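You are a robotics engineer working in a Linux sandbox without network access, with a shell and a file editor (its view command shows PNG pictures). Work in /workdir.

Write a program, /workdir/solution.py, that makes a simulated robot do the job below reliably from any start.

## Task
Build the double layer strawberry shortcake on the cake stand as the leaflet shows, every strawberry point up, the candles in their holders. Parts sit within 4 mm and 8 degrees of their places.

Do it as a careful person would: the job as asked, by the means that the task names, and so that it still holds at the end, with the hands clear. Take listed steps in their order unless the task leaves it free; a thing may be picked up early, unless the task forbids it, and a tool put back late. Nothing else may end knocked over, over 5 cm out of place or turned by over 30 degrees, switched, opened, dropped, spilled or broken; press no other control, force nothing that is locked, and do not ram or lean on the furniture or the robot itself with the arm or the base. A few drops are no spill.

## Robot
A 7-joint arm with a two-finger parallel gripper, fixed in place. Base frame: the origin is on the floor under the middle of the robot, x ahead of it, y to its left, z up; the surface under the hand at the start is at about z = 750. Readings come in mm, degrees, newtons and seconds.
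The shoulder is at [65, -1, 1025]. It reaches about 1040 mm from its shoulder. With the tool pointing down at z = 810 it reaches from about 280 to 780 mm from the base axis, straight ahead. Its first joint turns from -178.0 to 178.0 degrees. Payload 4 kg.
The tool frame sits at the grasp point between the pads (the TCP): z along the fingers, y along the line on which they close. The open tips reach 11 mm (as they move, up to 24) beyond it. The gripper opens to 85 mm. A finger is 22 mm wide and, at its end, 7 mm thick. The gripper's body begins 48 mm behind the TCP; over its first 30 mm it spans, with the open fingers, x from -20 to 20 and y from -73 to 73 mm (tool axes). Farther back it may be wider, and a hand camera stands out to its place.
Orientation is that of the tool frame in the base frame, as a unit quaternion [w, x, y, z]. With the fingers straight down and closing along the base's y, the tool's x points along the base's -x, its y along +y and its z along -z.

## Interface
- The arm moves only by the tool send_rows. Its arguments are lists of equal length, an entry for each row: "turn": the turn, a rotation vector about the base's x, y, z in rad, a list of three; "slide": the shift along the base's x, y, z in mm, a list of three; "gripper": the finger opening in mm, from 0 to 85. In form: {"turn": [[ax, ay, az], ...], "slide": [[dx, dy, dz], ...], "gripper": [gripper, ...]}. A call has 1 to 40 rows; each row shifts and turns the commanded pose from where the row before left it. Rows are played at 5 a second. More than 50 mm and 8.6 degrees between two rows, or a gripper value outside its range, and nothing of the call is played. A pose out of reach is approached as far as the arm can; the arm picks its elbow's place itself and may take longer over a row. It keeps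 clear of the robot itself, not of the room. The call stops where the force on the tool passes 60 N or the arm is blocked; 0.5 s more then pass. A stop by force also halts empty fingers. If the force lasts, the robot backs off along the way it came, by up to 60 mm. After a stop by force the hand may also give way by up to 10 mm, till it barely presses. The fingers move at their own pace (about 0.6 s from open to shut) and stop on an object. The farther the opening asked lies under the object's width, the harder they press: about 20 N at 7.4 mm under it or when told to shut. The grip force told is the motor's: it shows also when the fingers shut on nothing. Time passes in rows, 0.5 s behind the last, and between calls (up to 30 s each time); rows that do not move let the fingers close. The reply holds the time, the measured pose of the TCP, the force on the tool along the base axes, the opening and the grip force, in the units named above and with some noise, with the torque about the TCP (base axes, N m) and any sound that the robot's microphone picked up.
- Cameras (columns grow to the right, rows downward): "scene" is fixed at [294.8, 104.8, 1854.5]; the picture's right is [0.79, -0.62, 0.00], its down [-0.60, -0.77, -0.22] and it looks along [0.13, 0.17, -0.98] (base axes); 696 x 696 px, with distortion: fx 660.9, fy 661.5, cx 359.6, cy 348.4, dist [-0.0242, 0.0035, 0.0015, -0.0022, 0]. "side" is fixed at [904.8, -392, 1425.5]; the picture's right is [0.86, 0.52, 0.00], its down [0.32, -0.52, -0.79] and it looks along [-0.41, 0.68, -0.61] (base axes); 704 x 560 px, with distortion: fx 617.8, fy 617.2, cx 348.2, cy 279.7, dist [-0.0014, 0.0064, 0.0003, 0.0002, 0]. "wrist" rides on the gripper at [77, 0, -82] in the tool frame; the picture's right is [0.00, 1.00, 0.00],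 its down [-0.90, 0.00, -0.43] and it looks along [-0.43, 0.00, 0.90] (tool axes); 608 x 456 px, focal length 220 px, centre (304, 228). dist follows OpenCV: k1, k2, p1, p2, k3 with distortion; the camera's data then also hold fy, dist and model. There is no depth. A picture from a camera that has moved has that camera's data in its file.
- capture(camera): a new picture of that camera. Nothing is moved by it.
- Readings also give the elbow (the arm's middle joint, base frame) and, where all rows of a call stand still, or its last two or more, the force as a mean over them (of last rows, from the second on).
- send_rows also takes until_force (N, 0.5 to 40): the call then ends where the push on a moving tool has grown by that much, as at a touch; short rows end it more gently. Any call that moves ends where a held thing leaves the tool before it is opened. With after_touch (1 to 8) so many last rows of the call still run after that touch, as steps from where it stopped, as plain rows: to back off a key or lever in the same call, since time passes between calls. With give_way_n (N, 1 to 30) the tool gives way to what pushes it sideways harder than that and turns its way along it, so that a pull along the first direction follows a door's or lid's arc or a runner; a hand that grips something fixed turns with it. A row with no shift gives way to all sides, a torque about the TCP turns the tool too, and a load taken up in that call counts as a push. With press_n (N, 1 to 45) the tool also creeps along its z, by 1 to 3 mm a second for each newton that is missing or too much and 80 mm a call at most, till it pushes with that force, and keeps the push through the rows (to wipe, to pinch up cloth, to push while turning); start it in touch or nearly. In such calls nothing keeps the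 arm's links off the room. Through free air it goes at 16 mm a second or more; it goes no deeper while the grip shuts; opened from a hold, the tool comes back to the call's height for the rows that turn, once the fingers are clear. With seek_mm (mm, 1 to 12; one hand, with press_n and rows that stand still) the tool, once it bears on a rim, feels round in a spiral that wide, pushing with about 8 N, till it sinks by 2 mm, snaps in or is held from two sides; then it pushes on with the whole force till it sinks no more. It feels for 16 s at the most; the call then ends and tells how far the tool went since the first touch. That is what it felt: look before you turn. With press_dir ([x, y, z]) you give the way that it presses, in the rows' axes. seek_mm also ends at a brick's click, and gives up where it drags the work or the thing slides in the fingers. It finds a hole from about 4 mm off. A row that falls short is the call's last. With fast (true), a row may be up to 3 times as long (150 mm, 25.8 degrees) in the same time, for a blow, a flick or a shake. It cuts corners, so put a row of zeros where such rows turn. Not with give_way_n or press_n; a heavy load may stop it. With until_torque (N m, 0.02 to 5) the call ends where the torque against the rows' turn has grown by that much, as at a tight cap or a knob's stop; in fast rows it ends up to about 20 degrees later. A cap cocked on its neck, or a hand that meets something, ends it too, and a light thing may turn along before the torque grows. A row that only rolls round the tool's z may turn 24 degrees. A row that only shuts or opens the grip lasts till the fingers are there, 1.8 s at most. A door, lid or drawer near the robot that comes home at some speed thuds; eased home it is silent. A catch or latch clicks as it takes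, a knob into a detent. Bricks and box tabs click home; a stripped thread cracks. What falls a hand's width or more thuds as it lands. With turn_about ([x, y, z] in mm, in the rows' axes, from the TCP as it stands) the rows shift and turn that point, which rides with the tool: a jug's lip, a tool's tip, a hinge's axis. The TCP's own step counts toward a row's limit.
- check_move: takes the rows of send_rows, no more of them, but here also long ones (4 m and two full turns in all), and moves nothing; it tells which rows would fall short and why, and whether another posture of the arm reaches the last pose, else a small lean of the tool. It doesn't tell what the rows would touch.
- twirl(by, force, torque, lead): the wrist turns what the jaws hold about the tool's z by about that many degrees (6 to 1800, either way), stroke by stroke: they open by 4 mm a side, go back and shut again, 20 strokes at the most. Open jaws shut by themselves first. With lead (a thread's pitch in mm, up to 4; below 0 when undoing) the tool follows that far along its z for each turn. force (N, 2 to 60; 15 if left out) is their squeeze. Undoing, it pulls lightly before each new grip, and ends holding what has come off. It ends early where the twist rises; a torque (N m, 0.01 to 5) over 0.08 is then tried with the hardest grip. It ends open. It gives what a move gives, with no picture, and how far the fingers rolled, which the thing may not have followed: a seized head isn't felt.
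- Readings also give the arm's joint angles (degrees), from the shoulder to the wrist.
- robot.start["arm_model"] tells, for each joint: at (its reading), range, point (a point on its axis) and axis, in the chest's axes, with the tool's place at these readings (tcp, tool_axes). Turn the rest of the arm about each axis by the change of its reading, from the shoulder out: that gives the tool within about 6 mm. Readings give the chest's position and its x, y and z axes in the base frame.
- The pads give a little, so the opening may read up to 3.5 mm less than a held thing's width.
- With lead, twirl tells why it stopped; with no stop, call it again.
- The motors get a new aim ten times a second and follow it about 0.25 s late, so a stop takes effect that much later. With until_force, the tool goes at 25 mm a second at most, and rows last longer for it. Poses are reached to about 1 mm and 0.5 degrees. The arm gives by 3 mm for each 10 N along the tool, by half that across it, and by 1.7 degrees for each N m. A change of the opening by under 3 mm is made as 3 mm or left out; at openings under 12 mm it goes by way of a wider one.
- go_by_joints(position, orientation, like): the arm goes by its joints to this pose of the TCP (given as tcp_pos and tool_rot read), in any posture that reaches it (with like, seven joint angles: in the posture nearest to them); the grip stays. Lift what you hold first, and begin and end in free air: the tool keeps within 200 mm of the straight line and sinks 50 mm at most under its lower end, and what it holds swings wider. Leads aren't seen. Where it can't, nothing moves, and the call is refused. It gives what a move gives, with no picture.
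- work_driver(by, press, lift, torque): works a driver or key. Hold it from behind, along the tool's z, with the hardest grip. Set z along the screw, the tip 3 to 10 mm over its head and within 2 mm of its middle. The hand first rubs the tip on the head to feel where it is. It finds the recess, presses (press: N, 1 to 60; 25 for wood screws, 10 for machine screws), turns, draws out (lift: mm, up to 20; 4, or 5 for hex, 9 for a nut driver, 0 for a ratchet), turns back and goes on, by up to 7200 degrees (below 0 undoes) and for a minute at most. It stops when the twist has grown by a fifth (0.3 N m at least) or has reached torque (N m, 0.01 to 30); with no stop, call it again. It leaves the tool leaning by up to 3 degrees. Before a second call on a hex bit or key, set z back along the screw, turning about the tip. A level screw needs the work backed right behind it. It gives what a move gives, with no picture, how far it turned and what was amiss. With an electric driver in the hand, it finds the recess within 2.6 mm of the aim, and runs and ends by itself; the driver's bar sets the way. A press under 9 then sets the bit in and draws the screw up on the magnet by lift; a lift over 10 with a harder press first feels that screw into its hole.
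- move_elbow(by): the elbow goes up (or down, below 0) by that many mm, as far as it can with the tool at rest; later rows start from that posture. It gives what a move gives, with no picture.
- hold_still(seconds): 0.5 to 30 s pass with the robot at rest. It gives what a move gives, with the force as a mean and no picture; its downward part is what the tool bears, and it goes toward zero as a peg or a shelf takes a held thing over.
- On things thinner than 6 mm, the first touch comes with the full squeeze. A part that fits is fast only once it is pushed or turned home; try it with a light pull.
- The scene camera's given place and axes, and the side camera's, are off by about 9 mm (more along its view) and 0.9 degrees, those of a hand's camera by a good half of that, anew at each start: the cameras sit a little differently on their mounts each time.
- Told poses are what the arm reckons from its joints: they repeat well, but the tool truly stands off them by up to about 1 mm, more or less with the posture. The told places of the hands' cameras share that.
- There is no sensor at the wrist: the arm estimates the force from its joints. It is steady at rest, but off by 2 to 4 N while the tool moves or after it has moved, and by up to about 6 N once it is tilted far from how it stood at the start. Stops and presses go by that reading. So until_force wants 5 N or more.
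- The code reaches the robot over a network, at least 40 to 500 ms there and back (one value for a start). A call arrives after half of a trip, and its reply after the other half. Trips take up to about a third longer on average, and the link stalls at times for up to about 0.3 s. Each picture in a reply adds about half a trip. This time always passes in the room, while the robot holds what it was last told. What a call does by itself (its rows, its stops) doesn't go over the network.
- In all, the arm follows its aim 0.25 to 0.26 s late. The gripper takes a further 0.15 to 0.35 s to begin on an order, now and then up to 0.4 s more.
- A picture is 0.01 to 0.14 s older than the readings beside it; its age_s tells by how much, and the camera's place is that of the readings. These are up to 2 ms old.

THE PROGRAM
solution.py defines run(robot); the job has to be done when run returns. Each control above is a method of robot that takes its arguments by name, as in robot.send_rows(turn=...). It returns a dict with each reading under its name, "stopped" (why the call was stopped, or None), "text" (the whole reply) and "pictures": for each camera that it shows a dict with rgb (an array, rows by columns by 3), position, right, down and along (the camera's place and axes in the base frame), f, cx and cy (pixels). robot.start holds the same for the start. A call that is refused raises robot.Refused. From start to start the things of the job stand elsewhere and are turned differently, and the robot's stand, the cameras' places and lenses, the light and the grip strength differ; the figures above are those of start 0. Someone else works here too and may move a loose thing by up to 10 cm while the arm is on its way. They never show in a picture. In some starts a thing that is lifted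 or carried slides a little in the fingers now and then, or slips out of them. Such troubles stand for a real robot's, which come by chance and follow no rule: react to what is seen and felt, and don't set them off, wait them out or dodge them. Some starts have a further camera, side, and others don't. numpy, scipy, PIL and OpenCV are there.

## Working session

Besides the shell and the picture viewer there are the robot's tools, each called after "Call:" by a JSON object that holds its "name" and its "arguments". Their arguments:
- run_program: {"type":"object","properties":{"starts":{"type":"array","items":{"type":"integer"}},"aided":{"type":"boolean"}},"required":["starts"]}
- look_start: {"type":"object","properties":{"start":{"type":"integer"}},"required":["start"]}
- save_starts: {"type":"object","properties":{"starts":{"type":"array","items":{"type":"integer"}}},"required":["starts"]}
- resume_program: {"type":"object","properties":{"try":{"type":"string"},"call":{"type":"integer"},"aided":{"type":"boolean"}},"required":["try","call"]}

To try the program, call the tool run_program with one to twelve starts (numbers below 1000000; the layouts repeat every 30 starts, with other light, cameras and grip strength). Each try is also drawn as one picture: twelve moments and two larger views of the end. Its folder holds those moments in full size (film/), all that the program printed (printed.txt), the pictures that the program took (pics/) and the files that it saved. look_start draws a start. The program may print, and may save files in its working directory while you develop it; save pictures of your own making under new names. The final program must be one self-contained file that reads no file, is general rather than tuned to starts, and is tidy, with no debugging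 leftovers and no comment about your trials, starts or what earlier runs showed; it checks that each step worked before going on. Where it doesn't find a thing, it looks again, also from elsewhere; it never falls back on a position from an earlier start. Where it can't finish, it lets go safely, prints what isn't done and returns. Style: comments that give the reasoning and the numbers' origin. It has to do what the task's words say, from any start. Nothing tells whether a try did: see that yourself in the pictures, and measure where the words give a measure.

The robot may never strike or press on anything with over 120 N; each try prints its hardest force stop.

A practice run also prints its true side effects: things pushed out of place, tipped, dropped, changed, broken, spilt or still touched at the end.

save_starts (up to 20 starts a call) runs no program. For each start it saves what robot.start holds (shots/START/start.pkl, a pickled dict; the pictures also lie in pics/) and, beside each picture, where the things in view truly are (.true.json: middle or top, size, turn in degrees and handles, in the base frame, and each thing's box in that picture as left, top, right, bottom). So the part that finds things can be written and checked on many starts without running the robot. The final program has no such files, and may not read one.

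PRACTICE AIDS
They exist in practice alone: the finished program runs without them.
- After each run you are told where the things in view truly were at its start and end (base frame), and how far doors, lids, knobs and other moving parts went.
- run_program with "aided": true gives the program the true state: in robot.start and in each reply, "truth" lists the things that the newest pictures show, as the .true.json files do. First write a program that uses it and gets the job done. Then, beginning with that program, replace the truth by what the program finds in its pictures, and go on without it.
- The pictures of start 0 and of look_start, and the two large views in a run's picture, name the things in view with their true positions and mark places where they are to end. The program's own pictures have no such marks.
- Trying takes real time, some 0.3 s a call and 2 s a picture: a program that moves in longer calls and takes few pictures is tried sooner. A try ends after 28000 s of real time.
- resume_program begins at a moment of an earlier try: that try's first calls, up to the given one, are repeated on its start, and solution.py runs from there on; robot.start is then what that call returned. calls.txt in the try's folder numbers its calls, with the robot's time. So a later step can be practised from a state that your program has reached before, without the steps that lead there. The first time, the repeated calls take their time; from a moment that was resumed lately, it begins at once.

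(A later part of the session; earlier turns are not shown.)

Call:
{"name": "run_program", "arguments": {"starts": [40,43,49,75,44,30,42,38,35,33,45,34], "aided": true}}

```text
start 40: the program ran to its end; ended at 190 s after 70 calls; force stops 0; side effects: cake lower broken; picture: runs/067_start40/film.png
truly, at the start (base frame, mm): cake stand middle [556.0, 353.0, 777.0], turned -45.0 degrees; bottom sponge layer middle [372.0, 572.0, 825.0], turned -35.0 degrees; top sponge layer middle [775.0, 170.0, 816.0], turned -35.0 degrees; hulled strawberry middle [306.0, 337.0, 777.0], turned -45.0 degrees; hulled strawberry middle [327.0, 409.0, 777.0], turned 2.0 degrees; hulled strawberry middle [252.0, 385.0, 777.0], turned 49.0 degrees; hulled strawberry middle [276.0, 459.0, 777.0], turned 96.0 degrees; hulled strawberry middle [205.0, 439.0, 777.0], turned 143.0 degrees; hulled strawberry middle [221.0, 506.0, 777.0], turned -170.0 degrees; hulled strawberry middle [156.0, 492.0, 777.0], turned -123.0 degrees; hulled strawberry middle [539.0, 103.0, 777.0], turned -76.0 degrees; hulled strawberry middle [609.0, 122.0, 777.0], turned -29.0 degrees; hulled strawberry middle [594.0, 56.0, 777.0], turned 18.0 degrees; hulled strawberry middle [659.0, 70.0, 777.0], turned 65.0 degrees; hulled strawberry middle [643.0, 3.0, 777.0], turned 112.0 degrees; hulled strawberry middle [714.0, 23.0, 777.0], turned 159.0 degrees
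truly, at the end (base frame, mm): cake stand middle [556.0, 353.0, 777.0], turned -45.0 degrees; bottom sponge layer middle [524.0, 376.0, 826.0], turned -35.0 degrees; top sponge layer middle [775.0, 170.0, 816.0], turned -35.0 degrees; hulled strawberry middle [306.0, 337.0, 777.0], turned -45.0 degrees; hulled strawberry middle [327.0, 409.0, 777.0], turned 2.0 degrees; hulled strawberry middle [252.0, 385.0, 777.0], turned 49.0 degrees; hulled strawberry middle [276.0, 459.0, 777.0], turned 96.0 degrees; hulled strawberry middle [205.0, 439.0, 777.0], turned 143.0 degrees; hulled strawberry middle [221.0, 506.0, 777.0], turned -170.0 degrees; hulled strawberry middle [156.0, 492.0, 777.0], turned -123.0 degrees; hulled strawberry middle [539.0, 103.0, 777.0], turned -76.0 degrees; hulled strawberry middle [609.0, 122.0, 777.0], turned -29.0 degrees; hulled strawberry middle [594.0, 56.0, 777.0], turned 18.0 degrees; hulled strawberry middle [659.0, 70.0, 777.0], turned 65.0 degrees; hulled strawberry middle [643.0, 3.0, 777.0], turned 112.0 degrees; hulled strawberry middle [714.0, 23.0, 777.0], turned 159.0 degrees
Stopped, as a sponge layer was not found lying level. Not done: the bottom layer, the eight lower berries, the top layer, the six upper berries, the candles, the last check

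start 43: the program ran to its end; ended at 946 s after 449 calls; force stops 0; side effects: none; picture: runs/067_start43/film.png
truly, at the start (base frame, mm): cake stand middle [547.0, 365.0, 777.0], turned -45.0 degrees; bottom sponge layer middle [363.0, 584.0, 825.0], turned -35.0 degrees; top sponge layer middle [767.0, 181.0, 816.0], turned -35.0 degrees; hulled strawberry middle [298.0, 349.0, 777.0], turned -45.0 degrees; hulled strawberry middle [319.0, 421.0, 777.0], turned 2.0 degrees; hulled strawberry middle [244.0, 397.0, 777.0], turned 49.0 degrees; hulled strawberry middle [268.0, 471.0, 777.0], turned 96.0 degrees; hulled strawberry middle [197.0, 451.0, 777.0], turned 143.0 degrees; hulled strawberry middle [212.0, 518.0, 777.0], turned -170.0 degrees; hulled strawberry middle [148.0, 504.0, 777.0], turned -123.0 degrees; hulled strawberry middle [530.0, 114.0, 777.0], turned -76.0 degrees; hulled strawberry middle [600.0, 133.0, 777.0], turned -29.0 degrees; hulled strawberry middle [585.0, 67.0, 777.0], turned 18.0 degrees; hulled strawberry middle [650.0, 81.0, 777.0], turned 65.0 degrees; hulled strawberry middle [633.0, 14.0, 777.0], turned 112.0 degrees; hulled strawberry middle [705.0, 34.0, 777.0], turned 159.0 degrees
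truly, at the end (base frame, mm): cake stand middle [547.0, 365.0, 777.0], turned -45.0 degrees; bottom sponge layer middle [548.0, 366.0, 821.0], turned -45.0 degrees; top sponge layer middle [548.0, 365.0, 883.0], turned -45.0 degrees; hulled strawberry middle [547.0, 293.0, 840.0], turned -67.0 degrees; hulled strawberry middle [495.0, 313.0, 840.0], turned -20.0 degrees; hulled strawberry middle [473.0, 367.0, 840.0], turned 28.0 degrees; hulled strawberry middle [495.0, 418.0, 840.0], turned 75.0 degrees; hulled strawberry middle [548.0, 440.0, 840.0], turned 115.0 degrees; hulled strawberry middle [602.0, 418.0, 840.0], turned 156.0 degrees; hulled strawberry middle [624.0, 366.0, 840.0], turned -166.0 degrees; hulled strawberry middle [601.0, 313.0, 840.0], turned -61.0 degrees; hulled strawberry middle [498.0, 413.0, 911.0], turned 0.0 degrees; hulled strawberry middle [617.0, 384.0, 911.0], turned 43.0 degrees; hulled strawberry middle [529.0, 296.0, 911.0], turned 89.0 degrees; hulled strawberry middle [567.0, 433.0, 911.0], turned 149.0 degrees; hulled strawberry middle [479.0, 344.0, 911.0], turned -169.0 degrees
The cake is built.

start 49: the program ran to its end; ended at 844 s after 417 calls; force stops 0; side effects: none; picture: runs/067_start49/film.png
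truly, at the start (base frame, mm): cake stand middle [547.0, 365.0, 777.0], turned -45.0 degrees; bottom sponge layer middle [363.0, 584.0, 825.0], turned -35.0 degrees; top sponge layer middle [767.0, 181.0, 816.0], turned -35.0 degrees; hulled strawberry middle [298.0, 349.0, 777.0], turned -45.0 degrees; hulled strawberry middle [319.0, 421.0, 777.0], turned 2.0 degrees; hulled strawberry middle [244.0, 397.0, 777.0], turned 49.0 degrees; hulled strawberry middle [268.0, 471.0, 777.0], turned 96.0 degrees; hulled strawberry middle [197.0, 451.0, 777.0], turned 143.0 degrees; hulled strawberry middle [212.0, 518.0, 777.0], turned -170.0 degrees; hulled strawberry middle [148.0, 504.0, 777.0], turned -123.0 degrees; hulled strawberry middle [530.0, 114.0, 777.0], turned -76.0 degrees; hulled strawberry middle [600.0, 133.0, 777.0], turned -29.0 degrees; hulled strawberry middle [585.0, 67.0, 777.0], turned 18.0 degrees; hulled strawberry middle [650.0, 81.0, 777.0], turned 65.0 degrees; hulled strawberry middle [633.0, 14.0, 777.0], turned 112.0 degrees; hulled strawberry middle [705.0, 34.0, 777.0], turned 159.0 degrees
truly, at the end (base frame, mm): cake stand middle [547.0, 365.0, 777.0], turned -45.0 degrees; bottom sponge layer middle [548.0, 365.0, 821.0], turned -45.0 degrees; top sponge layer middle [548.0, 364.0, 883.0], turned -45.0 degrees; hulled strawberry middle [548.0, 289.0, 840.0], turned -67.0 degrees; hulled strawberry middle [495.0, 311.0, 840.0], turned -19.0 degrees; hulled strawberry middle [472.0, 365.0, 840.0], turned 28.0 degrees; hulled strawberry middle [495.0, 419.0, 840.0], turned 76.0 degrees; hulled strawberry middle [548.0, 441.0, 840.0], turned 115.0 degrees; hulled strawberry middle [602.0, 418.0, 840.0], turned 162.0 degrees;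 hulled strawberry middle [623.0, 365.0, 840.0], turned -165.0 degrees; hulled strawberry middle [602.0, 311.0, 840.0], turned -61.0 degrees; hulled strawberry middle [497.0, 415.0, 911.0], turned 0.0 degrees; hulled strawberry middle [617.0, 383.0, 911.0], turned 43.0 degrees; hulled strawberry middle [529.0, 294.0, 911.0], turned 89.0 degrees; hulled strawberry middle [566.0, 433.0, 911.0], turned 149.0 degrees; hulled strawberry middle [478.0, 345.0, 911.0], turned -167.0 degrees
The cake is built.

start 75: the program ran to its end; ended at 752 s after 401 calls; force stops 0; side effects: none; picture: runs/067_start75/film.png
truly, at the start (base frame, mm): cake stand middle [541.0, 374.0, 777.0], turned -46.0 degrees; bottom sponge layer middle [361.0, 596.0, 825.0], turned -36.0 degrees; top sponge layer middle [758.0, 186.0, 816.0], turned -36.0 degrees; hulled strawberry middle [291.0, 361.0, 777.0], turned -46.0 degrees; hulled strawberry middle [314.0, 433.0, 777.0], turned 1.0 degrees; hulled strawberry middle [238.0, 410.0, 777.0], turned 48.0 degrees; hulled strawberry middle [263.0, 484.0, 777.0], turned 95.0 degrees; hulled strawberry middle [192.0, 465.0, 777.0], turned 142.0 degrees; hulled strawberry middle [209.0, 532.0, 777.0], turned -171.0 degrees; hulled strawberry middle [144.0, 519.0, 777.0], turned -124.0 degrees; hulled strawberry middle [520.0, 123.0, 777.0], turned -77.0 degrees; hulled strawberry middle [590.0, 141.0, 777.0], turned -30.0 degrees; hulled strawberry middle [574.0, 75.0, 777.0], turned 17.0 degrees; hulled strawberry middle [639.0, 88.0, 777.0], turned 64.0 degrees; hulled strawberry middle [622.0, 21.0, 777.0], turned 111.0 degrees; hulled strawberry middle [693.0, 41.0, 777.0], turned 158.0 degrees
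truly, at the end (base frame, mm): cake stand middle [464.0, 390.0, 777.0], turned -46.0 degrees; bottom sponge layer middle [464.0, 390.0, 821.0], turned -46.0 degrees; top sponge layer middle [465.0, 391.0, 883.0], turned -46.0 degrees; hulled strawberry middle [464.0, 315.0, 840.0], turned -63.0 degrees; hulled strawberry middle [411.0, 338.0, 840.0], turned -13.0 degrees; hulled strawberry middle [388.0, 392.0, 840.0], turned 34.0 degrees; hulled strawberry middle [411.0, 444.0, 840.0], turned 82.0 degrees; hulled strawberry middle [466.0, 466.0, 840.0], turned 120.0 degrees; hulled strawberry middle [519.0, 442.0, 840.0], turned 161.0 degrees; hulled strawberry middle [540.0, 388.0, 840.0], turned -163.0 degrees; hulled strawberry middle [517.0, 335.0, 840.0], turned -58.0 degrees; hulled strawberry middle [415.0, 442.0, 911.0], turned 3.0 degrees; hulled strawberry middle [534.0, 408.0, 911.0], turned 57.0 degrees; hulled strawberry middle [446.0, 322.0, 911.0], turned 90.0 degrees; hulled strawberry middle [484.0, 459.0, 911.0], turned 151.0 degrees; hulled strawberry middle [396.0, 373.0, 911.0], turned -162.0 degrees
Stopped, as a candle stands where the fingers have no room. Not done: the candles, the last check

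start 44: the program ran to its end; ended at 790 s after 439 calls; force stops 0; side effects: none; picture: runs/067_start44/film.png
truly, at the start (base frame, mm): cake stand middle [545.0, 370.0, 777.0], turned -45.0 degrees; bottom sponge layer middle [361.0, 588.0, 825.0], turned -35.0 degrees; top sponge layer middle [765.0, 187.0, 816.0], turned -35.0 degrees; hulled strawberry middle [296.0, 353.0, 777.0], turned -45.0 degrees; hulled strawberry middle [317.0, 425.0, 777.0], turned 2.0 degrees; hulled strawberry middle [242.0, 401.0, 777.0], turned 49.0 degrees; hulled strawberry middle [265.0, 475.0, 777.0], turned 96.0 degrees; hulled strawberry middle [194.0, 455.0, 777.0], turned 143.0 degrees; hulled strawberry middle [210.0, 522.0, 777.0], turned -170.0 degrees; hulled strawberry middle [145.0, 507.0, 777.0], turned -123.0 degrees; hulled strawberry middle [529.0, 119.0, 777.0], turned -76.0 degrees; hulled strawberry middle [599.0, 138.0, 777.0], turned -29.0 degrees; hulled strawberry middle [584.0, 72.0, 777.0], turned 18.0 degrees; hulled strawberry middle [649.0, 87.0, 777.0], turned 65.0 degrees; hulled strawberry middle [633.0, 19.0, 777.0], turned 112.0 degrees; hulled strawberry middle [704.0, 40.0, 777.0], turned 159.0 degrees
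truly, at the end (base frame, mm): cake stand middle [545.0, 370.0, 777.0], turned -45.0 degrees; bottom sponge layer middle [546.0, 370.0, 821.0], turned -45.0 degrees; top sponge layer middle [545.0, 370.0, 883.0], turned -44.0 degrees; hulled strawberry middle [546.0, 294.0, 840.0], turned -66.0 degrees; hulled strawberry middle [493.0, 317.0, 840.0], turned -18.0 degrees; hulled strawberry middle [470.0, 370.0, 840.0], turned 29.0 degrees; hulled strawberry middle [492.0, 423.0, 840.0], turned 76.0 degrees; hulled strawberry middle [545.0, 445.0, 840.0], turned 115.0 degrees; hulled strawberry middle [600.0, 425.0, 840.0], turned 138.0 degrees; hulled strawberry middle [621.0, 371.0, 840.0], turned -166.0 degrees; hulled strawberry middle [600.0, 316.0, 840.0], turned -60.0 degrees; hulled strawberry middle [494.0, 420.0, 911.0], turned 0.0 degrees; hulled strawberry middle [615.0, 389.0, 911.0], turned 43.0 degrees; hulled strawberry middle [527.0, 300.0, 911.0], turned 88.0 degrees; hulled strawberry middle [563.0, 440.0, 911.0], turned 150.0 degrees; hulled strawberry middle [476.0, 351.0, 911.0], turned -167.0 degrees
The cake is built.

start 30: the program ran to its end; ended at 803 s after 440 calls; force stops 0; side effects: none; picture: runs/067_start30/film.png
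truly, at the start (base frame, mm): cake stand middle [547.0, 365.0, 777.0], turned -45.0 degrees; bottom sponge layer middle [363.0, 584.0, 825.0], turned -35.0 degrees; top sponge layer middle [767.0, 181.0, 816.0], turned -35.0 degrees; hulled strawberry middle [298.0, 349.0, 777.0], turned -45.0 degrees; hulled strawberry middle [319.0, 421.0, 777.0], turned 2.0 degrees; hulled strawberry middle [244.0, 397.0, 777.0], turned 49.0 degrees; hulled strawberry middle [268.0, 471.0, 777.0], turned 96.0 degrees; hulled strawberry middle [197.0, 451.0, 777.0], turned 143.0 degrees; hulled strawberry middle [212.0, 518.0, 777.0], turned -170.0 degrees; hulled strawberry middle [148.0, 504.0, 777.0], turned -123.0 degrees; hulled strawberry middle [530.0, 114.0, 777.0], turned -76.0 degrees; hulled strawberry middle [600.0, 133.0, 777.0], turned -29.0 degrees; hulled strawberry middle [585.0, 67.0, 777.0], turned 18.0 degrees; hulled strawberry middle [650.0, 81.0, 777.0], turned 65.0 degrees; hulled strawberry middle [633.0, 14.0, 777.0], turned 112.0 degrees; hulled strawberry middle [705.0, 34.0, 777.0], turned 159.0 degrees
truly, at the end (base frame, mm): cake stand middle [548.0, 365.0, 777.0], turned -45.0 degrees; bottom sponge layer middle [548.0, 365.0, 821.0], turned -45.0 degrees; top sponge layer middle [548.0, 365.0, 883.0], turned -45.0 degrees; hulled strawberry middle [548.0, 289.0, 840.0], turned -67.0 degrees; hulled strawberry middle [494.0, 312.0, 840.0], turned -20.0 degrees; hulled strawberry middle [473.0, 366.0, 840.0], turned 28.0 degrees; hulled strawberry middle [495.0, 419.0, 840.0], turned 76.0 degrees; hulled strawberry middle [549.0, 442.0, 840.0], turned 115.0 degrees; hulled strawberry middle [602.0, 418.0, 840.0], turned 156.0 degrees;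 hulled strawberry middle [624.0, 366.0, 840.0], turned -166.0 degrees; hulled strawberry middle [601.0, 312.0, 840.0], turned -60.0 degrees; hulled strawberry middle [499.0, 414.0, 911.0], turned 0.0 degrees; hulled strawberry middle [617.0, 385.0, 911.0], turned 44.0 degrees; hulled strawberry middle [529.0, 297.0, 911.0], turned 89.0 degrees; hulled strawberry middle [568.0, 433.0, 911.0], turned 149.0 degrees; hulled strawberry middle [480.0, 346.0, 911.0], turned -168.0 degrees
The cake is built.

start 42: the program ran to its end; ended at 844 s after 446 calls; force stops 0; side effects: none; picture: runs/067_start42/film.png
truly, at the start (base frame, mm): cake stand middle [547.0, 365.0, 777.0], turned -45.0 degrees; bottom sponge layer middle [363.0, 584.0, 825.0], turned -35.0 degrees; top sponge layer middle [767.0, 181.0, 816.0], turned -35.0 degrees; hulled strawberry middle [298.0, 349.0, 777.0], turned -45.0 degrees; hulled strawberry middle [319.0, 421.0, 777.0], turned 2.0 degrees; hulled strawberry middle [244.0, 397.0, 777.0], turned 49.0 degrees; hulled strawberry middle [268.0, 471.0, 777.0], turned 96.0 degrees; hulled strawberry middle [197.0, 451.0, 777.0], turned 143.0 degrees; hulled strawberry middle [212.0, 518.0, 777.0], turned -170.0 degrees; hulled strawberry middle [148.0, 504.0, 777.0], turned -123.0 degrees; hulled strawberry middle [530.0, 114.0, 777.0], turned -76.0 degrees; hulled strawberry middle [600.0, 133.0, 777.0], turned -29.0 degrees; hulled strawberry middle [585.0, 67.0, 777.0], turned 18.0 degrees; hulled strawberry middle [650.0, 81.0, 777.0], turned 65.0 degrees; hulled strawberry middle [633.0, 14.0, 777.0], turned 112.0 degrees; hulled strawberry middle [705.0, 34.0, 777.0], turned 159.0 degrees
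truly, at the end (base frame, mm): cake stand middle [547.0, 365.0, 777.0], turned -45.0 degrees; bottom sponge layer middle [547.0, 365.0, 821.0], turned -45.0 degrees; top sponge layer middle [548.0, 365.0, 883.0], turned -45.0 degrees; hulled strawberry middle [548.0, 289.0, 840.0], turned -67.0 degrees; hulled strawberry middle [494.0, 311.0, 840.0], turned -19.0 degrees; hulled strawberry middle [473.0, 365.0, 840.0], turned 28.0 degrees; hulled strawberry middle [494.0, 418.0, 840.0], turned 76.0 degrees; hulled strawberry middle [547.0, 441.0, 840.0], turned 115.0 degrees; hulled strawberry middle [601.0, 419.0, 840.0], turned 156.0 degrees; hulled strawberry middle [624.0, 365.0, 840.0], turned -165.0 degrees; hulled strawberry middle [602.0, 311.0, 840.0], turned -61.0 degrees; hulled strawberry middle [496.0, 415.0, 911.0], turned -1.0 degrees; hulled strawberry middle [618.0, 384.0, 911.0], turned 44.0 degrees; hulled strawberry middle [530.0, 296.0, 911.0], turned 87.0 degrees; hulled strawberry middle [566.0, 434.0, 911.0], turned 150.0 degrees; hulled strawberry middle [478.0, 346.0, 911.0], turned -167.0 degrees
The cake is built.

start 38: the program ran to its end; ended at 807 s after 431 calls; force stops 0; side effects: none; picture: runs/067_start38/film.png
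truly, at the start (base frame, mm): cake stand middle [535.0, 376.0, 777.0], turned -45.0 degrees; bottom sponge layer middle [351.0, 595.0, 825.0], turned -35.0 degrees; top sponge layer middle [755.0, 192.0, 816.0], turned -35.0 degrees; hulled strawberry middle [286.0, 359.0, 777.0], turned -45.0 degrees; hulled strawberry middle [307.0, 431.0, 777.0], turned 2.0 degrees; hulled strawberry middle [232.0, 407.0, 777.0], turned 49.0 degrees; hulled strawberry middle [255.0, 482.0, 777.0], turned 96.0 degrees; hulled strawberry middle [184.0, 461.0, 777.0], turned 143.0 degrees; hulled strawberry middle [200.0, 528.0, 777.0], turned -170.0 degrees; hulled strawberry middle [135.0, 514.0, 777.0], turned -123.0 degrees; hulled strawberry middle [518.0, 125.0, 777.0], turned -76.0 degrees; hulled strawberry middle [588.0, 144.0, 777.0], turned -29.0 degrees; hulled strawberry middle [573.0, 78.0, 777.0], turned 18.0 degrees; hulled strawberry middle [638.0, 92.0, 777.0], turned 65.0 degrees; hulled strawberry middle [622.0, 25.0, 777.0], turned 112.0 degrees; hulled strawberry middle [693.0, 46.0, 777.0], turned 159.0 degrees
truly, at the end (base frame, mm): cake stand middle [535.0, 376.0, 777.0], turned -45.0 degrees; bottom sponge layer middle [535.0, 376.0, 821.0], turned -45.0 degrees; top sponge layer middle [535.0, 376.0, 883.0], turned -45.0 degrees; hulled strawberry middle [536.0, 300.0, 840.0], turned -68.0 degrees; hulled strawberry middle [482.0, 322.0, 840.0], turned -19.0 degrees; hulled strawberry middle [458.0, 376.0, 840.0], turned 28.0 degrees; hulled strawberry middle [481.0, 430.0, 840.0], turned 76.0 degrees; hulled strawberry middle [535.0, 453.0, 840.0], turned 115.0 degrees; hulled strawberry middle [589.0, 429.0, 840.0], turned 157.0 degrees;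 hulled strawberry middle [612.0, 376.0, 840.0], turned -166.0 degrees; hulled strawberry middle [590.0, 322.0, 840.0], turned -60.0 degrees; hulled strawberry middle [485.0, 427.0, 911.0], turned 0.0 degrees; hulled strawberry middle [604.0, 394.0, 911.0], turned 43.0 degrees; hulled strawberry middle [516.0, 306.0, 911.0], turned 88.0 degrees; hulled strawberry middle [554.0, 445.0, 911.0], turned 149.0 degrees; hulled strawberry middle [465.0, 357.0, 911.0], turned -168.0 degrees
The cake is built.

start 35: the program ran to its end; ended at 861 s after 425 calls; force stops 0; side effects: none; picture: runs/067_start35/film.png
truly, at the start (base frame, mm): cake stand middle [539.0, 379.0, 777.0], turned -45.0 degrees; bottom sponge layer middle [355.0, 598.0, 825.0], turned -35.0 degrees; top sponge layer middle [758.0, 195.0, 816.0], turned -35.0 degrees; hulled strawberry middle [289.0, 363.0, 777.0], turned -45.0 degrees; hulled strawberry middle [311.0, 435.0, 777.0], turned 2.0 degrees; hulled strawberry middle [236.0, 411.0, 777.0], turned 49.0 degrees; hulled strawberry middle [259.0, 485.0, 777.0], turned 96.0 degrees; hulled strawberry middle [188.0, 465.0, 777.0], turned 143.0 degrees; hulled strawberry middle [204.0, 532.0, 777.0], turned -170.0 degrees; hulled strawberry middle [139.0, 518.0, 777.0], turned -123.0 degrees; hulled strawberry middle [521.0, 128.0, 777.0], turned -76.0 degrees; hulled strawberry middle [591.0, 147.0, 777.0], turned -29.0 degrees; hulled strawberry middle [576.0, 81.0, 777.0], turned 18.0 degrees; hulled strawberry middle [641.0, 95.0, 777.0], turned 65.0 degrees; hulled strawberry middle [625.0, 28.0, 777.0], turned 112.0 degrees; hulled strawberry middle [696.0, 48.0, 777.0], turned 159.0 degrees
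truly, at the end (base frame, mm): cake stand middle [539.0, 379.0, 777.0], turned -45.0 degrees; bottom sponge layer middle [539.0, 379.0, 821.0], turned -45.0 degrees; top sponge layer middle [540.0, 379.0, 883.0], turned -45.0 degrees; hulled strawberry middle [539.0, 303.0, 840.0], turned -68.0 degrees; hulled strawberry middle [486.0, 325.0, 840.0], turned -19.0 degrees; hulled strawberry middle [462.0, 380.0, 840.0], turned 29.0 degrees; hulled strawberry middle [486.0, 432.0, 840.0], turned 75.0 degrees; hulled strawberry middle [540.0, 454.0, 840.0], turned 115.0 degrees; hulled strawberry middle [593.0, 433.0, 840.0], turned 164.0 degrees; hulled strawberry middle [614.0, 379.0, 840.0], turned -165.0 degrees; hulled strawberry middle [592.0, 326.0, 840.0], turned -61.0 degrees; hulled strawberry middle [489.0, 429.0, 911.0], turned -1.0 degrees; hulled strawberry middle [609.0, 397.0, 911.0], turned 43.0 degrees; hulled strawberry middle [522.0, 310.0, 911.0], turned 88.0 degrees; hulled strawberry middle [558.0, 448.0, 911.0], turned 150.0 degrees; hulled strawberry middle [470.0, 360.0, 911.0], turned -168.0 degrees
The cake is built.

start 33: the program ran to its end; ended at 801 s after 413 calls; force stops 0; side effects: none; picture: runs/067_start33/film.png
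truly, at the start (base frame, mm): cake stand middle [547.0, 365.0, 777.0], turned -45.0 degrees; bottom sponge layer middle [363.0, 584.0, 825.0], turned -35.0 degrees; top sponge layer middle [767.0, 181.0, 816.0], turned -35.0 degrees; hulled strawberry middle [298.0, 349.0, 777.0], turned -45.0 degrees; hulled strawberry middle [319.0, 421.0, 777.0], turned 2.0 degrees; hulled strawberry middle [244.0, 397.0, 777.0], turned 49.0 degrees; hulled strawberry middle [268.0, 471.0, 777.0], turned 96.0 degrees; hulled strawberry middle [197.0, 451.0, 777.0], turned 143.0 degrees; hulled strawberry middle [212.0, 518.0, 777.0], turned -170.0 degrees; hulled strawberry middle [148.0, 504.0, 777.0], turned -123.0 degrees; hulled strawberry middle [530.0, 114.0, 777.0], turned -76.0 degrees; hulled strawberry middle [600.0, 133.0, 777.0], turned -29.0 degrees; hulled strawberry middle [585.0, 67.0, 777.0], turned 18.0 degrees; hulled strawberry middle [650.0, 81.0, 777.0], turned 65.0 degrees; hulled strawberry middle [633.0, 14.0, 777.0], turned 112.0 degrees; hulled strawberry middle [705.0, 34.0, 777.0], turned 159.0 degrees
truly, at the end (base frame, mm): cake stand middle [547.0, 365.0, 777.0], turned -45.0 degrees; bottom sponge layer middle [548.0, 365.0, 821.0], turned -45.0 degrees; top sponge layer middle [548.0, 365.0, 883.0], turned -45.0 degrees; hulled strawberry middle [549.0, 289.0, 840.0], turned -66.0 degrees; hulled strawberry middle [495.0, 311.0, 840.0], turned -19.0 degrees; hulled strawberry middle [472.0, 365.0, 840.0], turned 28.0 degrees; hulled strawberry middle [494.0, 419.0, 840.0], turned 75.0 degrees; hulled strawberry middle [548.0, 440.0, 840.0], turned 114.0 degrees; hulled strawberry middle [603.0, 419.0, 840.0], turned 157.0 degrees;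 hulled strawberry middle [624.0, 364.0, 840.0], turned -166.0 degrees; hulled strawberry middle [602.0, 311.0, 840.0], turned -61.0 degrees; hulled strawberry middle [497.0, 416.0, 911.0], turned -1.0 degrees; hulled strawberry middle [617.0, 382.0, 911.0], turned 44.0 degrees; hulled strawberry middle [529.0, 295.0, 911.0], turned 88.0 degrees; hulled strawberry middle [567.0, 434.0, 911.0], turned 149.0 degrees; hulled strawberry middle [478.0, 346.0, 911.0], turned -168.0 degrees
The cake is built.

start 45: the program ran to its end; ended at 142 s after 51 calls; force stops 0; side effects: cake lower broken; picture: runs/067_start45/film.png
truly, at the start (base frame, mm): cake stand middle [541.0, 374.0, 777.0], turned -46.0 degrees; bottom sponge layer middle [361.0, 596.0, 825.0], turned -36.0 degrees; top sponge layer middle [758.0, 186.0, 816.0], turned -36.0 degrees; hulled strawberry middle [291.0, 361.0, 777.0], turned -46.0 degrees; hulled strawberry middle [314.0, 433.0, 777.0], turned 1.0 degrees; hulled strawberry middle [238.0, 410.0, 777.0], turned 48.0 degrees; hulled strawberry middle [263.0, 484.0, 777.0], turned 95.0 degrees; hulled strawberry middle [192.0, 465.0, 777.0], turned 142.0 degrees; hulled strawberry middle [209.0, 532.0, 777.0], turned -171.0 degrees; hulled strawberry middle [144.0, 519.0, 777.0], turned -124.0 degrees; hulled strawberry middle [520.0, 123.0, 777.0], turned -77.0 degrees; hulled strawberry middle [590.0, 141.0, 777.0], turned -30.0 degrees; hulled strawberry middle [574.0, 75.0, 777.0], turned 17.0 degrees; hulled strawberry middle [639.0, 88.0, 777.0], turned 64.0 degrees; hulled strawberry middle [622.0, 21.0, 777.0], turned 111.0 degrees; hulled strawberry middle [693.0, 41.0, 777.0], turned 158.0 degrees
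truly, at the end (base frame, mm): cake stand middle [542.0, 373.0, 777.0], turned -46.0 degrees; bottom sponge layer middle [403.0, 538.0, 825.0], turned -35.0 degrees; top sponge layer middle [758.0, 186.0, 816.0], turned -36.0 degrees; hulled strawberry middle [291.0, 361.0, 777.0], turned -46.0 degrees; hulled strawberry middle [314.0, 433.0, 777.0], turned 1.0 degrees; hulled strawberry middle [238.0, 410.0, 777.0], turned 48.0 degrees; hulled strawberry middle [263.0, 484.0, 777.0], turned 95.0 degrees; hulled strawberry middle [192.0, 465.0, 777.0], turned 142.0 degrees; hulled strawberry middle [209.0, 532.0, 777.0], turned -171.0 degrees; hulled strawberry middle [144.0, 519.0, 777.0], turned -124.0 degrees; hulled strawberry middle [520.0, 123.0, 777.0], turned -77.0 degrees; hulled strawberry middle [590.0, 141.0, 777.0], turned -30.0 degrees; hulled strawberry middle [574.0, 75.0, 777.0], turned 17.0 degrees; hulled strawberry middle [639.0, 88.0, 777.0], turned 64.0 degrees; hulled strawberry middle [622.0, 21.0, 777.0], turned 111.0 degrees; hulled strawberry middle [693.0, 41.0, 777.0], turned 158.0 degrees
Stopped, as a sponge layer was not found lying level. Not done: the bottom layer, the eight lower berries, the top layer, the six upper berries, the candles, the last check

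start 34: the program ran to its end; ended at 756 s after 429 calls; force stops 0; side effects: none; picture: runs/067_start34/film.png
truly, at the start (base frame, mm): cake stand middle [547.0, 365.0, 777.0], turned -45.0 degrees; bottom sponge layer middle [363.0, 584.0, 825.0], turned -35.0 degrees; top sponge layer middle [767.0, 181.0, 816.0], turned -35.0 degrees; hulled strawberry middle [298.0, 349.0, 777.0], turned -45.0 degrees; hulled strawberry middle [319.0, 421.0, 777.0], turned 2.0 degrees; hulled strawberry middle [244.0, 397.0, 777.0], turned 49.0 degrees; hulled strawberry middle [268.0, 471.0, 777.0], turned 96.0 degrees; hulled strawberry middle [197.0, 451.0, 777.0], turned 143.0 degrees; hulled strawberry middle [212.0, 518.0, 777.0], turned -170.0 degrees; hulled strawberry middle [148.0, 504.0, 777.0], turned -123.0 degrees; hulled strawberry middle [530.0, 114.0, 777.0], turned -76.0 degrees; hulled strawberry middle [600.0, 133.0, 777.0], turned -29.0 degrees; hulled strawberry middle [585.0, 67.0, 777.0], turned 18.0 degrees; hulled strawberry middle [650.0, 81.0, 777.0], turned 65.0 degrees; hulled strawberry middle [633.0, 14.0, 777.0], turned 112.0 degrees; hulled strawberry middle [705.0, 34.0, 777.0], turned 159.0 degrees
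truly, at the end (base frame, mm): cake stand middle [547.0, 365.0, 777.0], turned -45.0 degrees; bottom sponge layer middle [548.0, 365.0, 821.0], turned -45.0 degrees; top sponge layer middle [548.0, 366.0, 883.0], turned -45.0 degrees; hulled strawberry middle [548.0, 289.0, 840.0], turned -67.0 degrees; hulled strawberry middle [495.0, 312.0, 840.0], turned -19.0 degrees; hulled strawberry middle [473.0, 365.0, 840.0], turned 28.0 degrees; hulled strawberry middle [495.0, 419.0, 840.0], turned 76.0 degrees; hulled strawberry middle [548.0, 442.0, 840.0], turned 121.0 degrees; hulled strawberry middle [602.0, 419.0, 840.0], turned 157.0 degrees; hulled strawberry middle [624.0, 364.0, 840.0], turned -166.0 degrees; hulled strawberry middle [602.0, 311.0, 840.0], turned -61.0 degrees; hulled strawberry middle [497.0, 417.0, 911.0], turned -1.0 degrees; hulled strawberry middle [617.0, 384.0, 911.0], turned 43.0 degrees; hulled strawberry middle [529.0, 296.0, 911.0], turned 87.0 degrees; hulled strawberry middle [567.0, 435.0, 911.0], turned 149.0 degrees; hulled strawberry middle [478.0, 347.0, 911.0], turned -169.0 degrees
The cake is built.
```

```bash
cd /workdir; for r in runs/067*; do echo "$r $(grep -o 'strength [0-9.]*' $r/log.txt) | $(grep 'grip draw_bottom' $r/log.txt | awk '{printf "%s>%s ",$3,$5}') | $(grep 'strain Bottom' $r/log.txt | awk '{printf "%s ",$3}')"; done; sed -n '/> place_bottom/,$p' runs/067_start45/log.txt | cut -c1-180 | head -30;  sed -n '/> place_bottom/,$p' runs/067_start40/log.txt | cut -c1-180 | head -40; python dev/score.py runs/067* 2>&1 | cut -c1-200
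```

```text
runs/067_start30 strength 34.7 | 27.3>27.7/0.1 23.8>24.4/2.8 20.3>21.1/7.5 40.0>39.6/0.1  | 0.0 0.0 0.0 
runs/067_start33 strength 23.7 | 26.8>26.8/0.1 23.3>24.0/4.1 19.8>21.2/7.2 40.0>39.6/0.1  | 0.0 0.7 
runs/067_start34 strength 16.1 | 26.0>26.4/0.7 22.5>24.4/4.3 19.0>22.1/7.1 40.0>39.9/0.1  | 0.0 0.3 
runs/067_start35 strength 20.6 | 26.5>26.8/0.1 23.0>24.1/5.1 19.5>21.2/8.5 40.0>40.0/0.1  | 0.4 0.8 0.9 
runs/067_start38 strength 23.3 | 26.8>26.4/0.0 23.3>24.1/4.8 19.8>21.2/7.6 40.0>40.0/0.1  | 0.0 0.0 0.0 
runs/067_start40 strength 33.5 | 27.3>27.2/0.1 20.3>21.1/6.0 -1>21.1/5.2 -1>20.0/0.1 40.0>40.0/0.0 27.3>27.5/0.3 20.3>21.1/6.2 -1>21.1/3.1 -1>20.8/2.3 40.0>40.3/0.1  | 
runs/067_start42 strength 21.0 | 26.5>27.1/0.3 23.0>22.8/23.8 40.0>40.5/0.2  | 0.0 0.0 0.0 
runs/067_start43 strength 26.6 | 27.1>27.7/0.1 23.6>23.9/3.9 20.1>21.3/6.2 40.0>39.5/0.0  | 0.0 0.0 0.1 
runs/067_start44 strength 26.1 | 27.1>26.7/0.1 23.6>24.1/4.3 20.1>21.1/6.9 40.0>39.9/0.1  | 0.0 0.4 0.0 
runs/067_start45 strength 32.8 | 27.3>27.6/0.0 23.8>24.3/2.8 20.3>20.7/3.0 -1>20.7/6.4 -1>21.3/3.2 40.0>40.5/0.1  | 
runs/067_start49 strength 27.0 | 27.2>27.6/0.0 20.2>21.3/5.4 -1>21.3/5.9 40.0>40.1/0.0  | 0.0 0.0 
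runs/067_start75 strength 31.8 | 27.3>27.7/0.0 23.8>24.4/2.5 20.3>21.1/5.8 -1>20.8/5.0 40.0>39.9/0.1  | 0.2 0.0 
> place_bottom c27 t83
#12 c29 t89 draw_bottom [403.9, 528.1, 904.4] w40.5/0.0 F [-0.5, -0.1, -0.7]
    fit approach BOTTOM [362.  596.9 828.3] moved [-0.1  0.6  0. ] yaw 9.1 tilt 0.0 share 0.34 | vs truth [ 1.   0.9 -0.2] tilt 0 yaw -36.0
    lead 15.3 off 0.6
  grip draw_bottom 27.3 -> 27.6/0.0 Fz 0.3
  grip draw_bottom 23.8 -> 24.3/2.8 Fz 0.3
  grip draw_bottom 20.3 -> 20.7/3.0 Fz 0.4
  STOP draw_bottom stopped in row 5: the held thing left the tool; the commande [404.0, 527.9, 862.0] 21.3 0.2
  grip draw_bottom -1 -> 20.7/6.4 Fz -3.2
  STOP draw_bottom stopped in row 2: the held thing left the tool; the commande [403.9, 527.9, 861.9] 21.3 1.7
  grip draw_bottom -1 -> 21.3/3.2 Fz -2.8
  grip draw_bottom 40.0 -> 40.5/0.1 Fz 0.0
#13 c42 t126 find_stand [491.5, 338.3, 938.0] w85.2/0.1 F [-0.6, 1.3, 0.0]
    fit find_stand STAND [543.1 373.  762.3] moved [-2.8 -3.6  0. ] yaw 0.0 tilt 0.0 share 0.89 | vs truth [ 1.1 -0.   0.3] tilt 0
#14 c44 t130 find_layer [384.8, 474.8, 939.0] w85.2/0.1 F [0.9, 0.2, -0.3]
    fit find_layer BOTTOM [407.1 542.9 828.3] moved [-0.7 -0.   0. ] yaw 12.1 tilt 0.0 share 0.36 | vs truth [ 4.1  4.9 -0.2] tilt 6 yaw -35.0
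    lead 6.7 off 26.2
#15 c46 t132 find_layer [384.1, 473.2, 939.6] w85.2/0.2 F [0.9, 2.3, -0.6]
    fit find_layer BOTTOM [407.8 542.6 828.3] moved [-0.  -0.4  0. ] yaw 12.1 tilt 0.0 share 0.38 | vs truth [ 4.8  4.6 -0.2] tilt 6 yaw -35.0
    lead 6.8 off 25.5
#16 c48 t135 find_layer [362.9, 496.7, 1034.3] w85.2/0.0 F [-1.0, 0.7, -1.0]
    fit find_layer BOTTOM [410.6 539.9 828.3] moved [-0.7 -0.6  0. ] yaw 7.9 tilt 0.0 share 0.37 | vs truth [ 7.6  1.9 -0.2] tilt 6 yaw -35.0
    lead 5.8 off 13.1
#17 c50 t138 find_layer [358.7, 489.3, 938.6] w85.2/0.0 F [-0.4, 0.0, 1.5]
    fit find_layer BOTTOM [399.6 536.3 828.3] moved [0.8 0.4 0. ] yaw 8.3 tilt 0.0 share 0.33 | vs truth [-3.4 -1.7 -0.2] tilt 6 yaw -35.0
    lead 6.6 off 4.6
  RAISE place_bottom Trouble('a sponge layer was not found lying level')
> place_bottom c27 t84
#12 c29 t90 draw_bottom [414.4, 504.5, 904.2] w40.3/0.0 F [0.0, 0.7, 0.3]
    fit approach BOTTOM [372.3 572.3 828. ] moved [0.8 0.1 0. ] yaw 9.9 tilt 0.0 share 0.38 | vs truth [ 0.3  0.3 -0.5] tilt 0 yaw -35.0
    lead 15.8 off 0.9
  grip draw_bottom 27.3 -> 27.2/0.1 Fz 2.0
  STOP draw_bottom stopped in row 8: the held thing left the tool; the commande [414.4, 504.7, 854.0] 25.6 2.5
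  grip draw_bottom 20.3 -> 21.1/6.0 Fz 2.0
  STOP draw_bottom stopped in row 12: the held thing left the tool; the command [501.8, 390.0, 862.2] 30.1 0.0
  grip draw_bottom -1 -> 21.1/5.2 Fz 1.1
  STOP draw_bottom stopped in row 16: the held thing left the tool; the command [542.1, 337.5, 861.7] 20.0 0.0
  grip draw_bottom -1 -> 20.0/0.1 Fz 0.9
  grip draw_bottom 40.0 -> 40.0/0.0 Fz 1.0
#13 c43 t132 find_stand [503.8, 319.9, 937.8] w85.1/0.0 F [1.1, 2.7, 0.9]
    fit find_stand STAND [555.6 353.2 762. ] moved [0.7 0.7 0. ] yaw 0.0 tilt 0.0 share 0.66 | vs truth [-0.4  0.2  0. ] tilt 0
#14 c45 t135 find_layer [460.0, 371.1, 938.6] w85.1/0.2 F [1.9, 0.1, 0.7]
    fit find_layer BOTTOM [488.4 420.5 828. ] moved [-1.7 -1.5  0. ] yaw 10.2 tilt 0.0 share 0.36 | vs truth [-1.6 -0.5 -3.5] tilt 0 yaw -35.0
    lead 11.7 off 22.3
#15 c47 t141 draw_bottom [531.8, 353.4, 903.8] w40.3/0.1 F [0.1, 1.7, 1.3]
    fit approach BOTTOM [491.2 420.6 828. ] moved [-0.2  0.1  0. ] yaw 9.9 tilt 0.0 share 0.24 | vs truth [ 1.2 -0.4 -3.5] tilt 0 yaw -35.0
    lead 9.3 off 2.8
  grip draw_bottom 27.3 -> 27.5/0.3 Fz 3.1
  STOP draw_bottom stopped in row 5: the held thing left the tool; the commande [531.5, 353.2, 855.0] 24.0 0.3
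  grip draw_bottom 20.3 -> 21.1/6.2 Fz 0.9
  STOP draw_bottom stopped in row 6: the held thing left the tool; the commande [535.8, 347.9, 861.3] 30.1 0.1
  grip draw_bottom -1 -> 21.1/3.1 Fz -0.1
  STOP draw_bottom stopped in row 8: the held thing left the tool; the commande [551.5, 326.5, 860.4] 20.8 3.0
  grip draw_bottom -1 -> 20.8/2.3 Fz 1.4
  grip draw_bottom 40.0 -> 40.3/0.1 Fz 0.7
#16 c61 t176 find_stand [503.7, 320.5, 938.0] w85.1/0.0 F [3.0, 0.0, -0.2]
    fit find_stand STAND [555.4 353.3 762. ] moved [0.6 4.7 0. ] yaw 0.0 tilt 0.0 share 0.66 | vs truth [-0.6  0.3  0. ] tilt 0
#17 c63 t178 find_layer [502.9, 320.3, 934.8] w85.1/0.0 F [1.0, 0.4, 1.0]
    fit find_layer BOTTOM [539.9 337.1 824.2] moved [-0.5 -0.9  0. ] yaw -22.0 tilt 0.0 share 0.38 | vs truth [ 15.9 -38.9  -5.3] tilt 3 yaw -35.0
    lead 4.3 off 22.2
#18 c65 t180 find_layer [499.9, 316.7, 935.7] w85.1/0.2 F [1.6, 1.3, 0.4]
    fit find_layer BOTTOM [539.6 337.2 824.2] moved [-0.3 -0.2  0. ] yaw -22.1 tilt 0.0 share 0.37 | vs truth [ 15.6 -38.8  -5.3] tilt 3 yaw -35.0
    lead 5.0 off 17.3
#19 c67 t184 find_layer [500.1, 316.2, 1029.7] w85.1/0.0 F [1.8, -0.3, 0.2]
    fit find_layer BOTTOM [532.7 372.7 824.2] moved [1.3 1.8 0. ] yaw 21.0 tilt 0.0 share 0.39 | vs truth [ 8.7 -3.3 -5.3] tilt 3 yaw -35.0
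    lead 4.0 off 30.2
#20 c69 t186 find_layer [500.3, 317.1, 935.0] w85.1/0.1 F [1.1, 1.4, 2.7]
067_start30 bot (array([0., 0.]), 0.0) top (array([0., 0.]), 0.0, 0) str ['34.7'] nudges 5 raise 0 stop 2
    before 0.4 1.0 0.8 1.0 1.0 1.0 0.8 1.4 | after 1.0 1.0 0.8 1.4 0.8 1.4 0.8 0.0 | upper - 1.5 2.1 2.7 1.6 1.6
067_start33 bot (array([1., 0.]), 0.0) top (array([1., 0.]), 0.0, 0) str ['23.7'] nudges 4 raise 0 stop 1
    before 1.3 1.4 1.3 1.4 0.8 1.0 1.8 2.0 | after 1.3 1.4 2.3 1.4 0.8 1.0 1.8 2.0 | upper - 1.7 1.5 0.9 0.7 0.8
067_start34 bot (array([1., 0.]), 0.0) top (array([1., 1.]), 0.0, 0) str ['16.1'] nudges 3 raise 1 stop 1
    before 1.3 1.4 1.3 1.0 1.9 1.0 0.8 1.4 | after 1.3 1.4 1.3 1.4 1.8 2.0 1.9 1.0 | upper - 0.6 1.4 1.4 0.8 0.8
067_start35 bot (array([0., 0.]), 0.0) top (array([1., 0.]), 0.0, 0) str ['20.6'] nudges 4 raise 1 stop 2
    before 1.0 1.0 0.4 1.4 0.8 1.0 0.8 0.0 | after 1.0 1.0 0.4 1.4 1.0 1.4 0.8 0.0 | upper - 0.8 0.7 1.3 0.7 1.7
067_start38 bot (array([0., 0.]), 0.0) top (array([0., 0.]), 0.0, 0) str ['23.3'] nudges 6 raise 0 stop 2
    before 1.3 1.0 0.8 0.0 0.4 1.0 0.8 1.0 | after 1.3 1.0 0.8 1.0 0.4 1.0 0.8 1.0 | upper - 0.8 0.7 0.9 0.6 0.6
067_start40 bot (array([-32.,  23.]), 10.0) top (array([ 219., -183.]), 10.0, 0) str ['33.5'] nudges 0 raise 1 stop 7
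    before - - - - - - - - | after - - - - - - - - | upper - - - - - -
067_start42 bot (array([0., 0.]), 0.0) top (array([1., 0.]), 0.0, 0) str ['21.0'] nudges 6 raise 1 stop 2
    before 1.3 1.0 0.4 0.0 1.0 1.0 0.8 1.0 | after 1.3 1.0 0.4 0.0 1.0 2.0 0.8 1.0 | upper - 1.5 0.7 0.9 0.7 1.7
067_start43 bot (array([1., 1.]), 0.0) top (array([1., 0.]), 0.0, 0) str ['26.6'] nudges 6 raise 0 stop 3
    before 0.4 1.0 1.5 1.0 1.0 1.4 0.8 1.0 | after 1.8 1.4 1.5 1.4 1.9 2.8 2.5 4.0 | upper - 0.6 2.1 3.5 2.8 0.8
067_start44 bot (array([1., 0.]), 0.0) top (array([0., 0.]), 1.0, 0) str ['26.1'] nudges 6 raise 1 stop 1
    before 1.3 1.0 1.3 1.0 1.0 1.0 1.0 1.0 | after 1.3 1.0 1.8 1.0 1.0 1.0 1.9 1.0 | upper - 0.6 0.8 0.9 0.7 0.8
067_start45 bot (array([-139.,  165.]), 11.0) top (array([ 216., -187.]), 10.0, 0) str ['32.8'] nudges 0 raise 1 stop 3
    before - - - - - - - - | after - - - - - - - - | upper - - - - - -
067_start49 bot (array([1., 0.]), 0.0) top (array([ 1., -1.]), 0.0, 0) str ['27.0'] nudges 2 raise 1 stop 3
    before 1.3 0.0 1.3 1.0 1.8 1.0 1.8 1.0 | after 1.3 0.0 1.5 1.0 1.8 1.0 1.8 1.0 | upper - 0.8 1.6 1.3 1.5 1.6
067_start75 bot (array([0., 0.]), 0.0) top (array([1., 1.]), 0.0, 0) str ['31.8'] nudges 2 raise 2 stop 5
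    before 1.5 2.0 2.1 2.2 0.4 1.4 1.0 1.4 | after 0.4 0.7 0.9 0.7 0.7 0.7 1.8 1.7 | upper - 0.6 0.3 1.0 1.9 2.2
```

```bash
cd /workdir; for r in runs/06[5-7]* runs/054* runs/056* runs/060*; do grep -H -B1 -A1 "STOP draw_bottom" $r/log.txt | grep -v '^--' | sed 's/stopped in //; s/the held thing left the tool; the comm[a-z]*/LEFT/; s/runs.//; s/.log.txt//' | cut -c1-110; done | grep -v "067_start4[05]" | head -70; echo; grep -h "STOP" runs/06[5-7]*/log.txt | grep -v "feel_height\|draw_bottom" | sed 's/stopped in //; s/the held thing left the tool; the comm[a-z]*/LEFT/' | cut -c1-130
```

```text
067_start42-  grip draw_bottom 23.0 -> 22.8/23.8 Fz 0.2
067_start42:  STOP draw_bottom row 3: LEFT [406.6, 517.5, 855.2] 23.2 8.8
067_start42-  grip draw_bottom 40.0 -> 40.5/0.2 Fz 0.6
067_start49-  grip draw_bottom 27.2 -> 27.6/0.0 Fz 1.0
067_start49:  STOP draw_bottom row 8: LEFT [406.2, 516.9, 853.8] 32.9 2.2
067_start49-  grip draw_bottom 20.2 -> 21.3/5.4 Fz 1.5
067_start49:  STOP draw_bottom row 37: LEFT [551.8, 325.5, 860.0] 21.3 5.5
067_start49-  grip draw_bottom -1 -> 21.3/5.9 Fz -2.7
067_start75-  grip draw_bottom 20.3 -> 21.1/5.8 Fz 2.3
067_start75:  STOP draw_bottom row 15: LEFT [468.6, 373.0, 859.5] 21.1 5.7
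067_start75-  grip draw_bottom -1 -> 20.8/5.0 Fz 0.1
060_start11-  grip draw_bottom 25.0 -> 25.5/1.2 Fz 0.4
060_start11:  STOP draw_bottom row 8: LEFT [407.1, 517.4, 855.1] 27.3 2.5
060_start11-  grip draw_bottom 19.0 -> 20.5/7.4 Fz 0.6

  STOP take_berry row 1: LEFT [268.3, 471.4, 792.4] 27.1 0.5
  STOP insert_candle row 7: the force on the tool changed by as much a [543.1, 350.9, 964.2] 8.1 24.9
  STOP feel_candle row 17: the force on the tool changed by as much  [354.3, 597.8, 847.0] 8.1 25.4
  STOP take_berry row 1: LEFT [493.8, 413.3, 926.0] 30.9 0.8
  STOP pick_berry row 1: LEFT [475.3, 343.3, 934.6] 27.5 0.9
  STOP insert_candle row 7: the force on the tool changed by as much a [519.4, 368.5, 961.4] 8.2 27.8
  STOP feel_candle row 19: the force on the tool changed by as much  [363.7, 584.1, 846.2] 8.2 27.5
  STOP put_on_tin row 15: LEFT [611.8, 282.8, 991.3] 29.2 0.1
  STOP pick_berry row 1: LEFT [565.0, 428.9, 937.2] 27.2 0.1
  STOP let_go row 14: the force on the tool changed by as much  [396.2, 581.3, 813.3] 31.3 0.7
  STOP insert_candle row 7: the force on the tool changed by as much a [553.5, 338.3, 963.6] 8.0 29.1
  STOP feel_candle row 18: the force on the tool changed by as much  [362.2, 584.7, 846.8] 7.6 28.6
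  STOP insert_candle row 9: the force on the tool changed by as much a [567.1, 384.8, 959.1] 7.6 25.9
  STOP feel_candle row 18: the force on the tool changed by as much  [364.2, 584.9, 847.5] 7.6 25.7
  STOP insert_candle row 6: the force on the tool changed by as much a [565.2, 382.9, 966.2] 7.6 23.7
  STOP feel_candle row 17: the force on the tool changed by as much  [363.5, 584.0, 849.0] 7.6 24.5
  STOP carry_top row 30: LEFT [520.7, 337.8, 972.5] 11.2 0.0
  STOP carry_top row 31: LEFT [524.3, 342.3, 973.6] 11.2 0.1
  STOP feel_candle row 19: the force on the tool changed by as much  [356.1, 596.2, 846.3] 7.5 24.8
  STOP feel_candle row 18: the force on the tool changed by as much  [351.6, 595.6, 846.3] 8.1 31.4
  STOP carry_top row 14: LEFT [731.8, 139.3, 961.0] 11.0 0.0
  STOP carry_top row 23: LEFT [535.0, 294.7, 1001.9] 11.8 0.1
  STOP place_berry row 4: LEFT [573.6, 83.6, 836.1] 26.7 0.0
  STOP place_berry row 1: LEFT [694.5, 40.7, 826.1] 26.7 6.5
```

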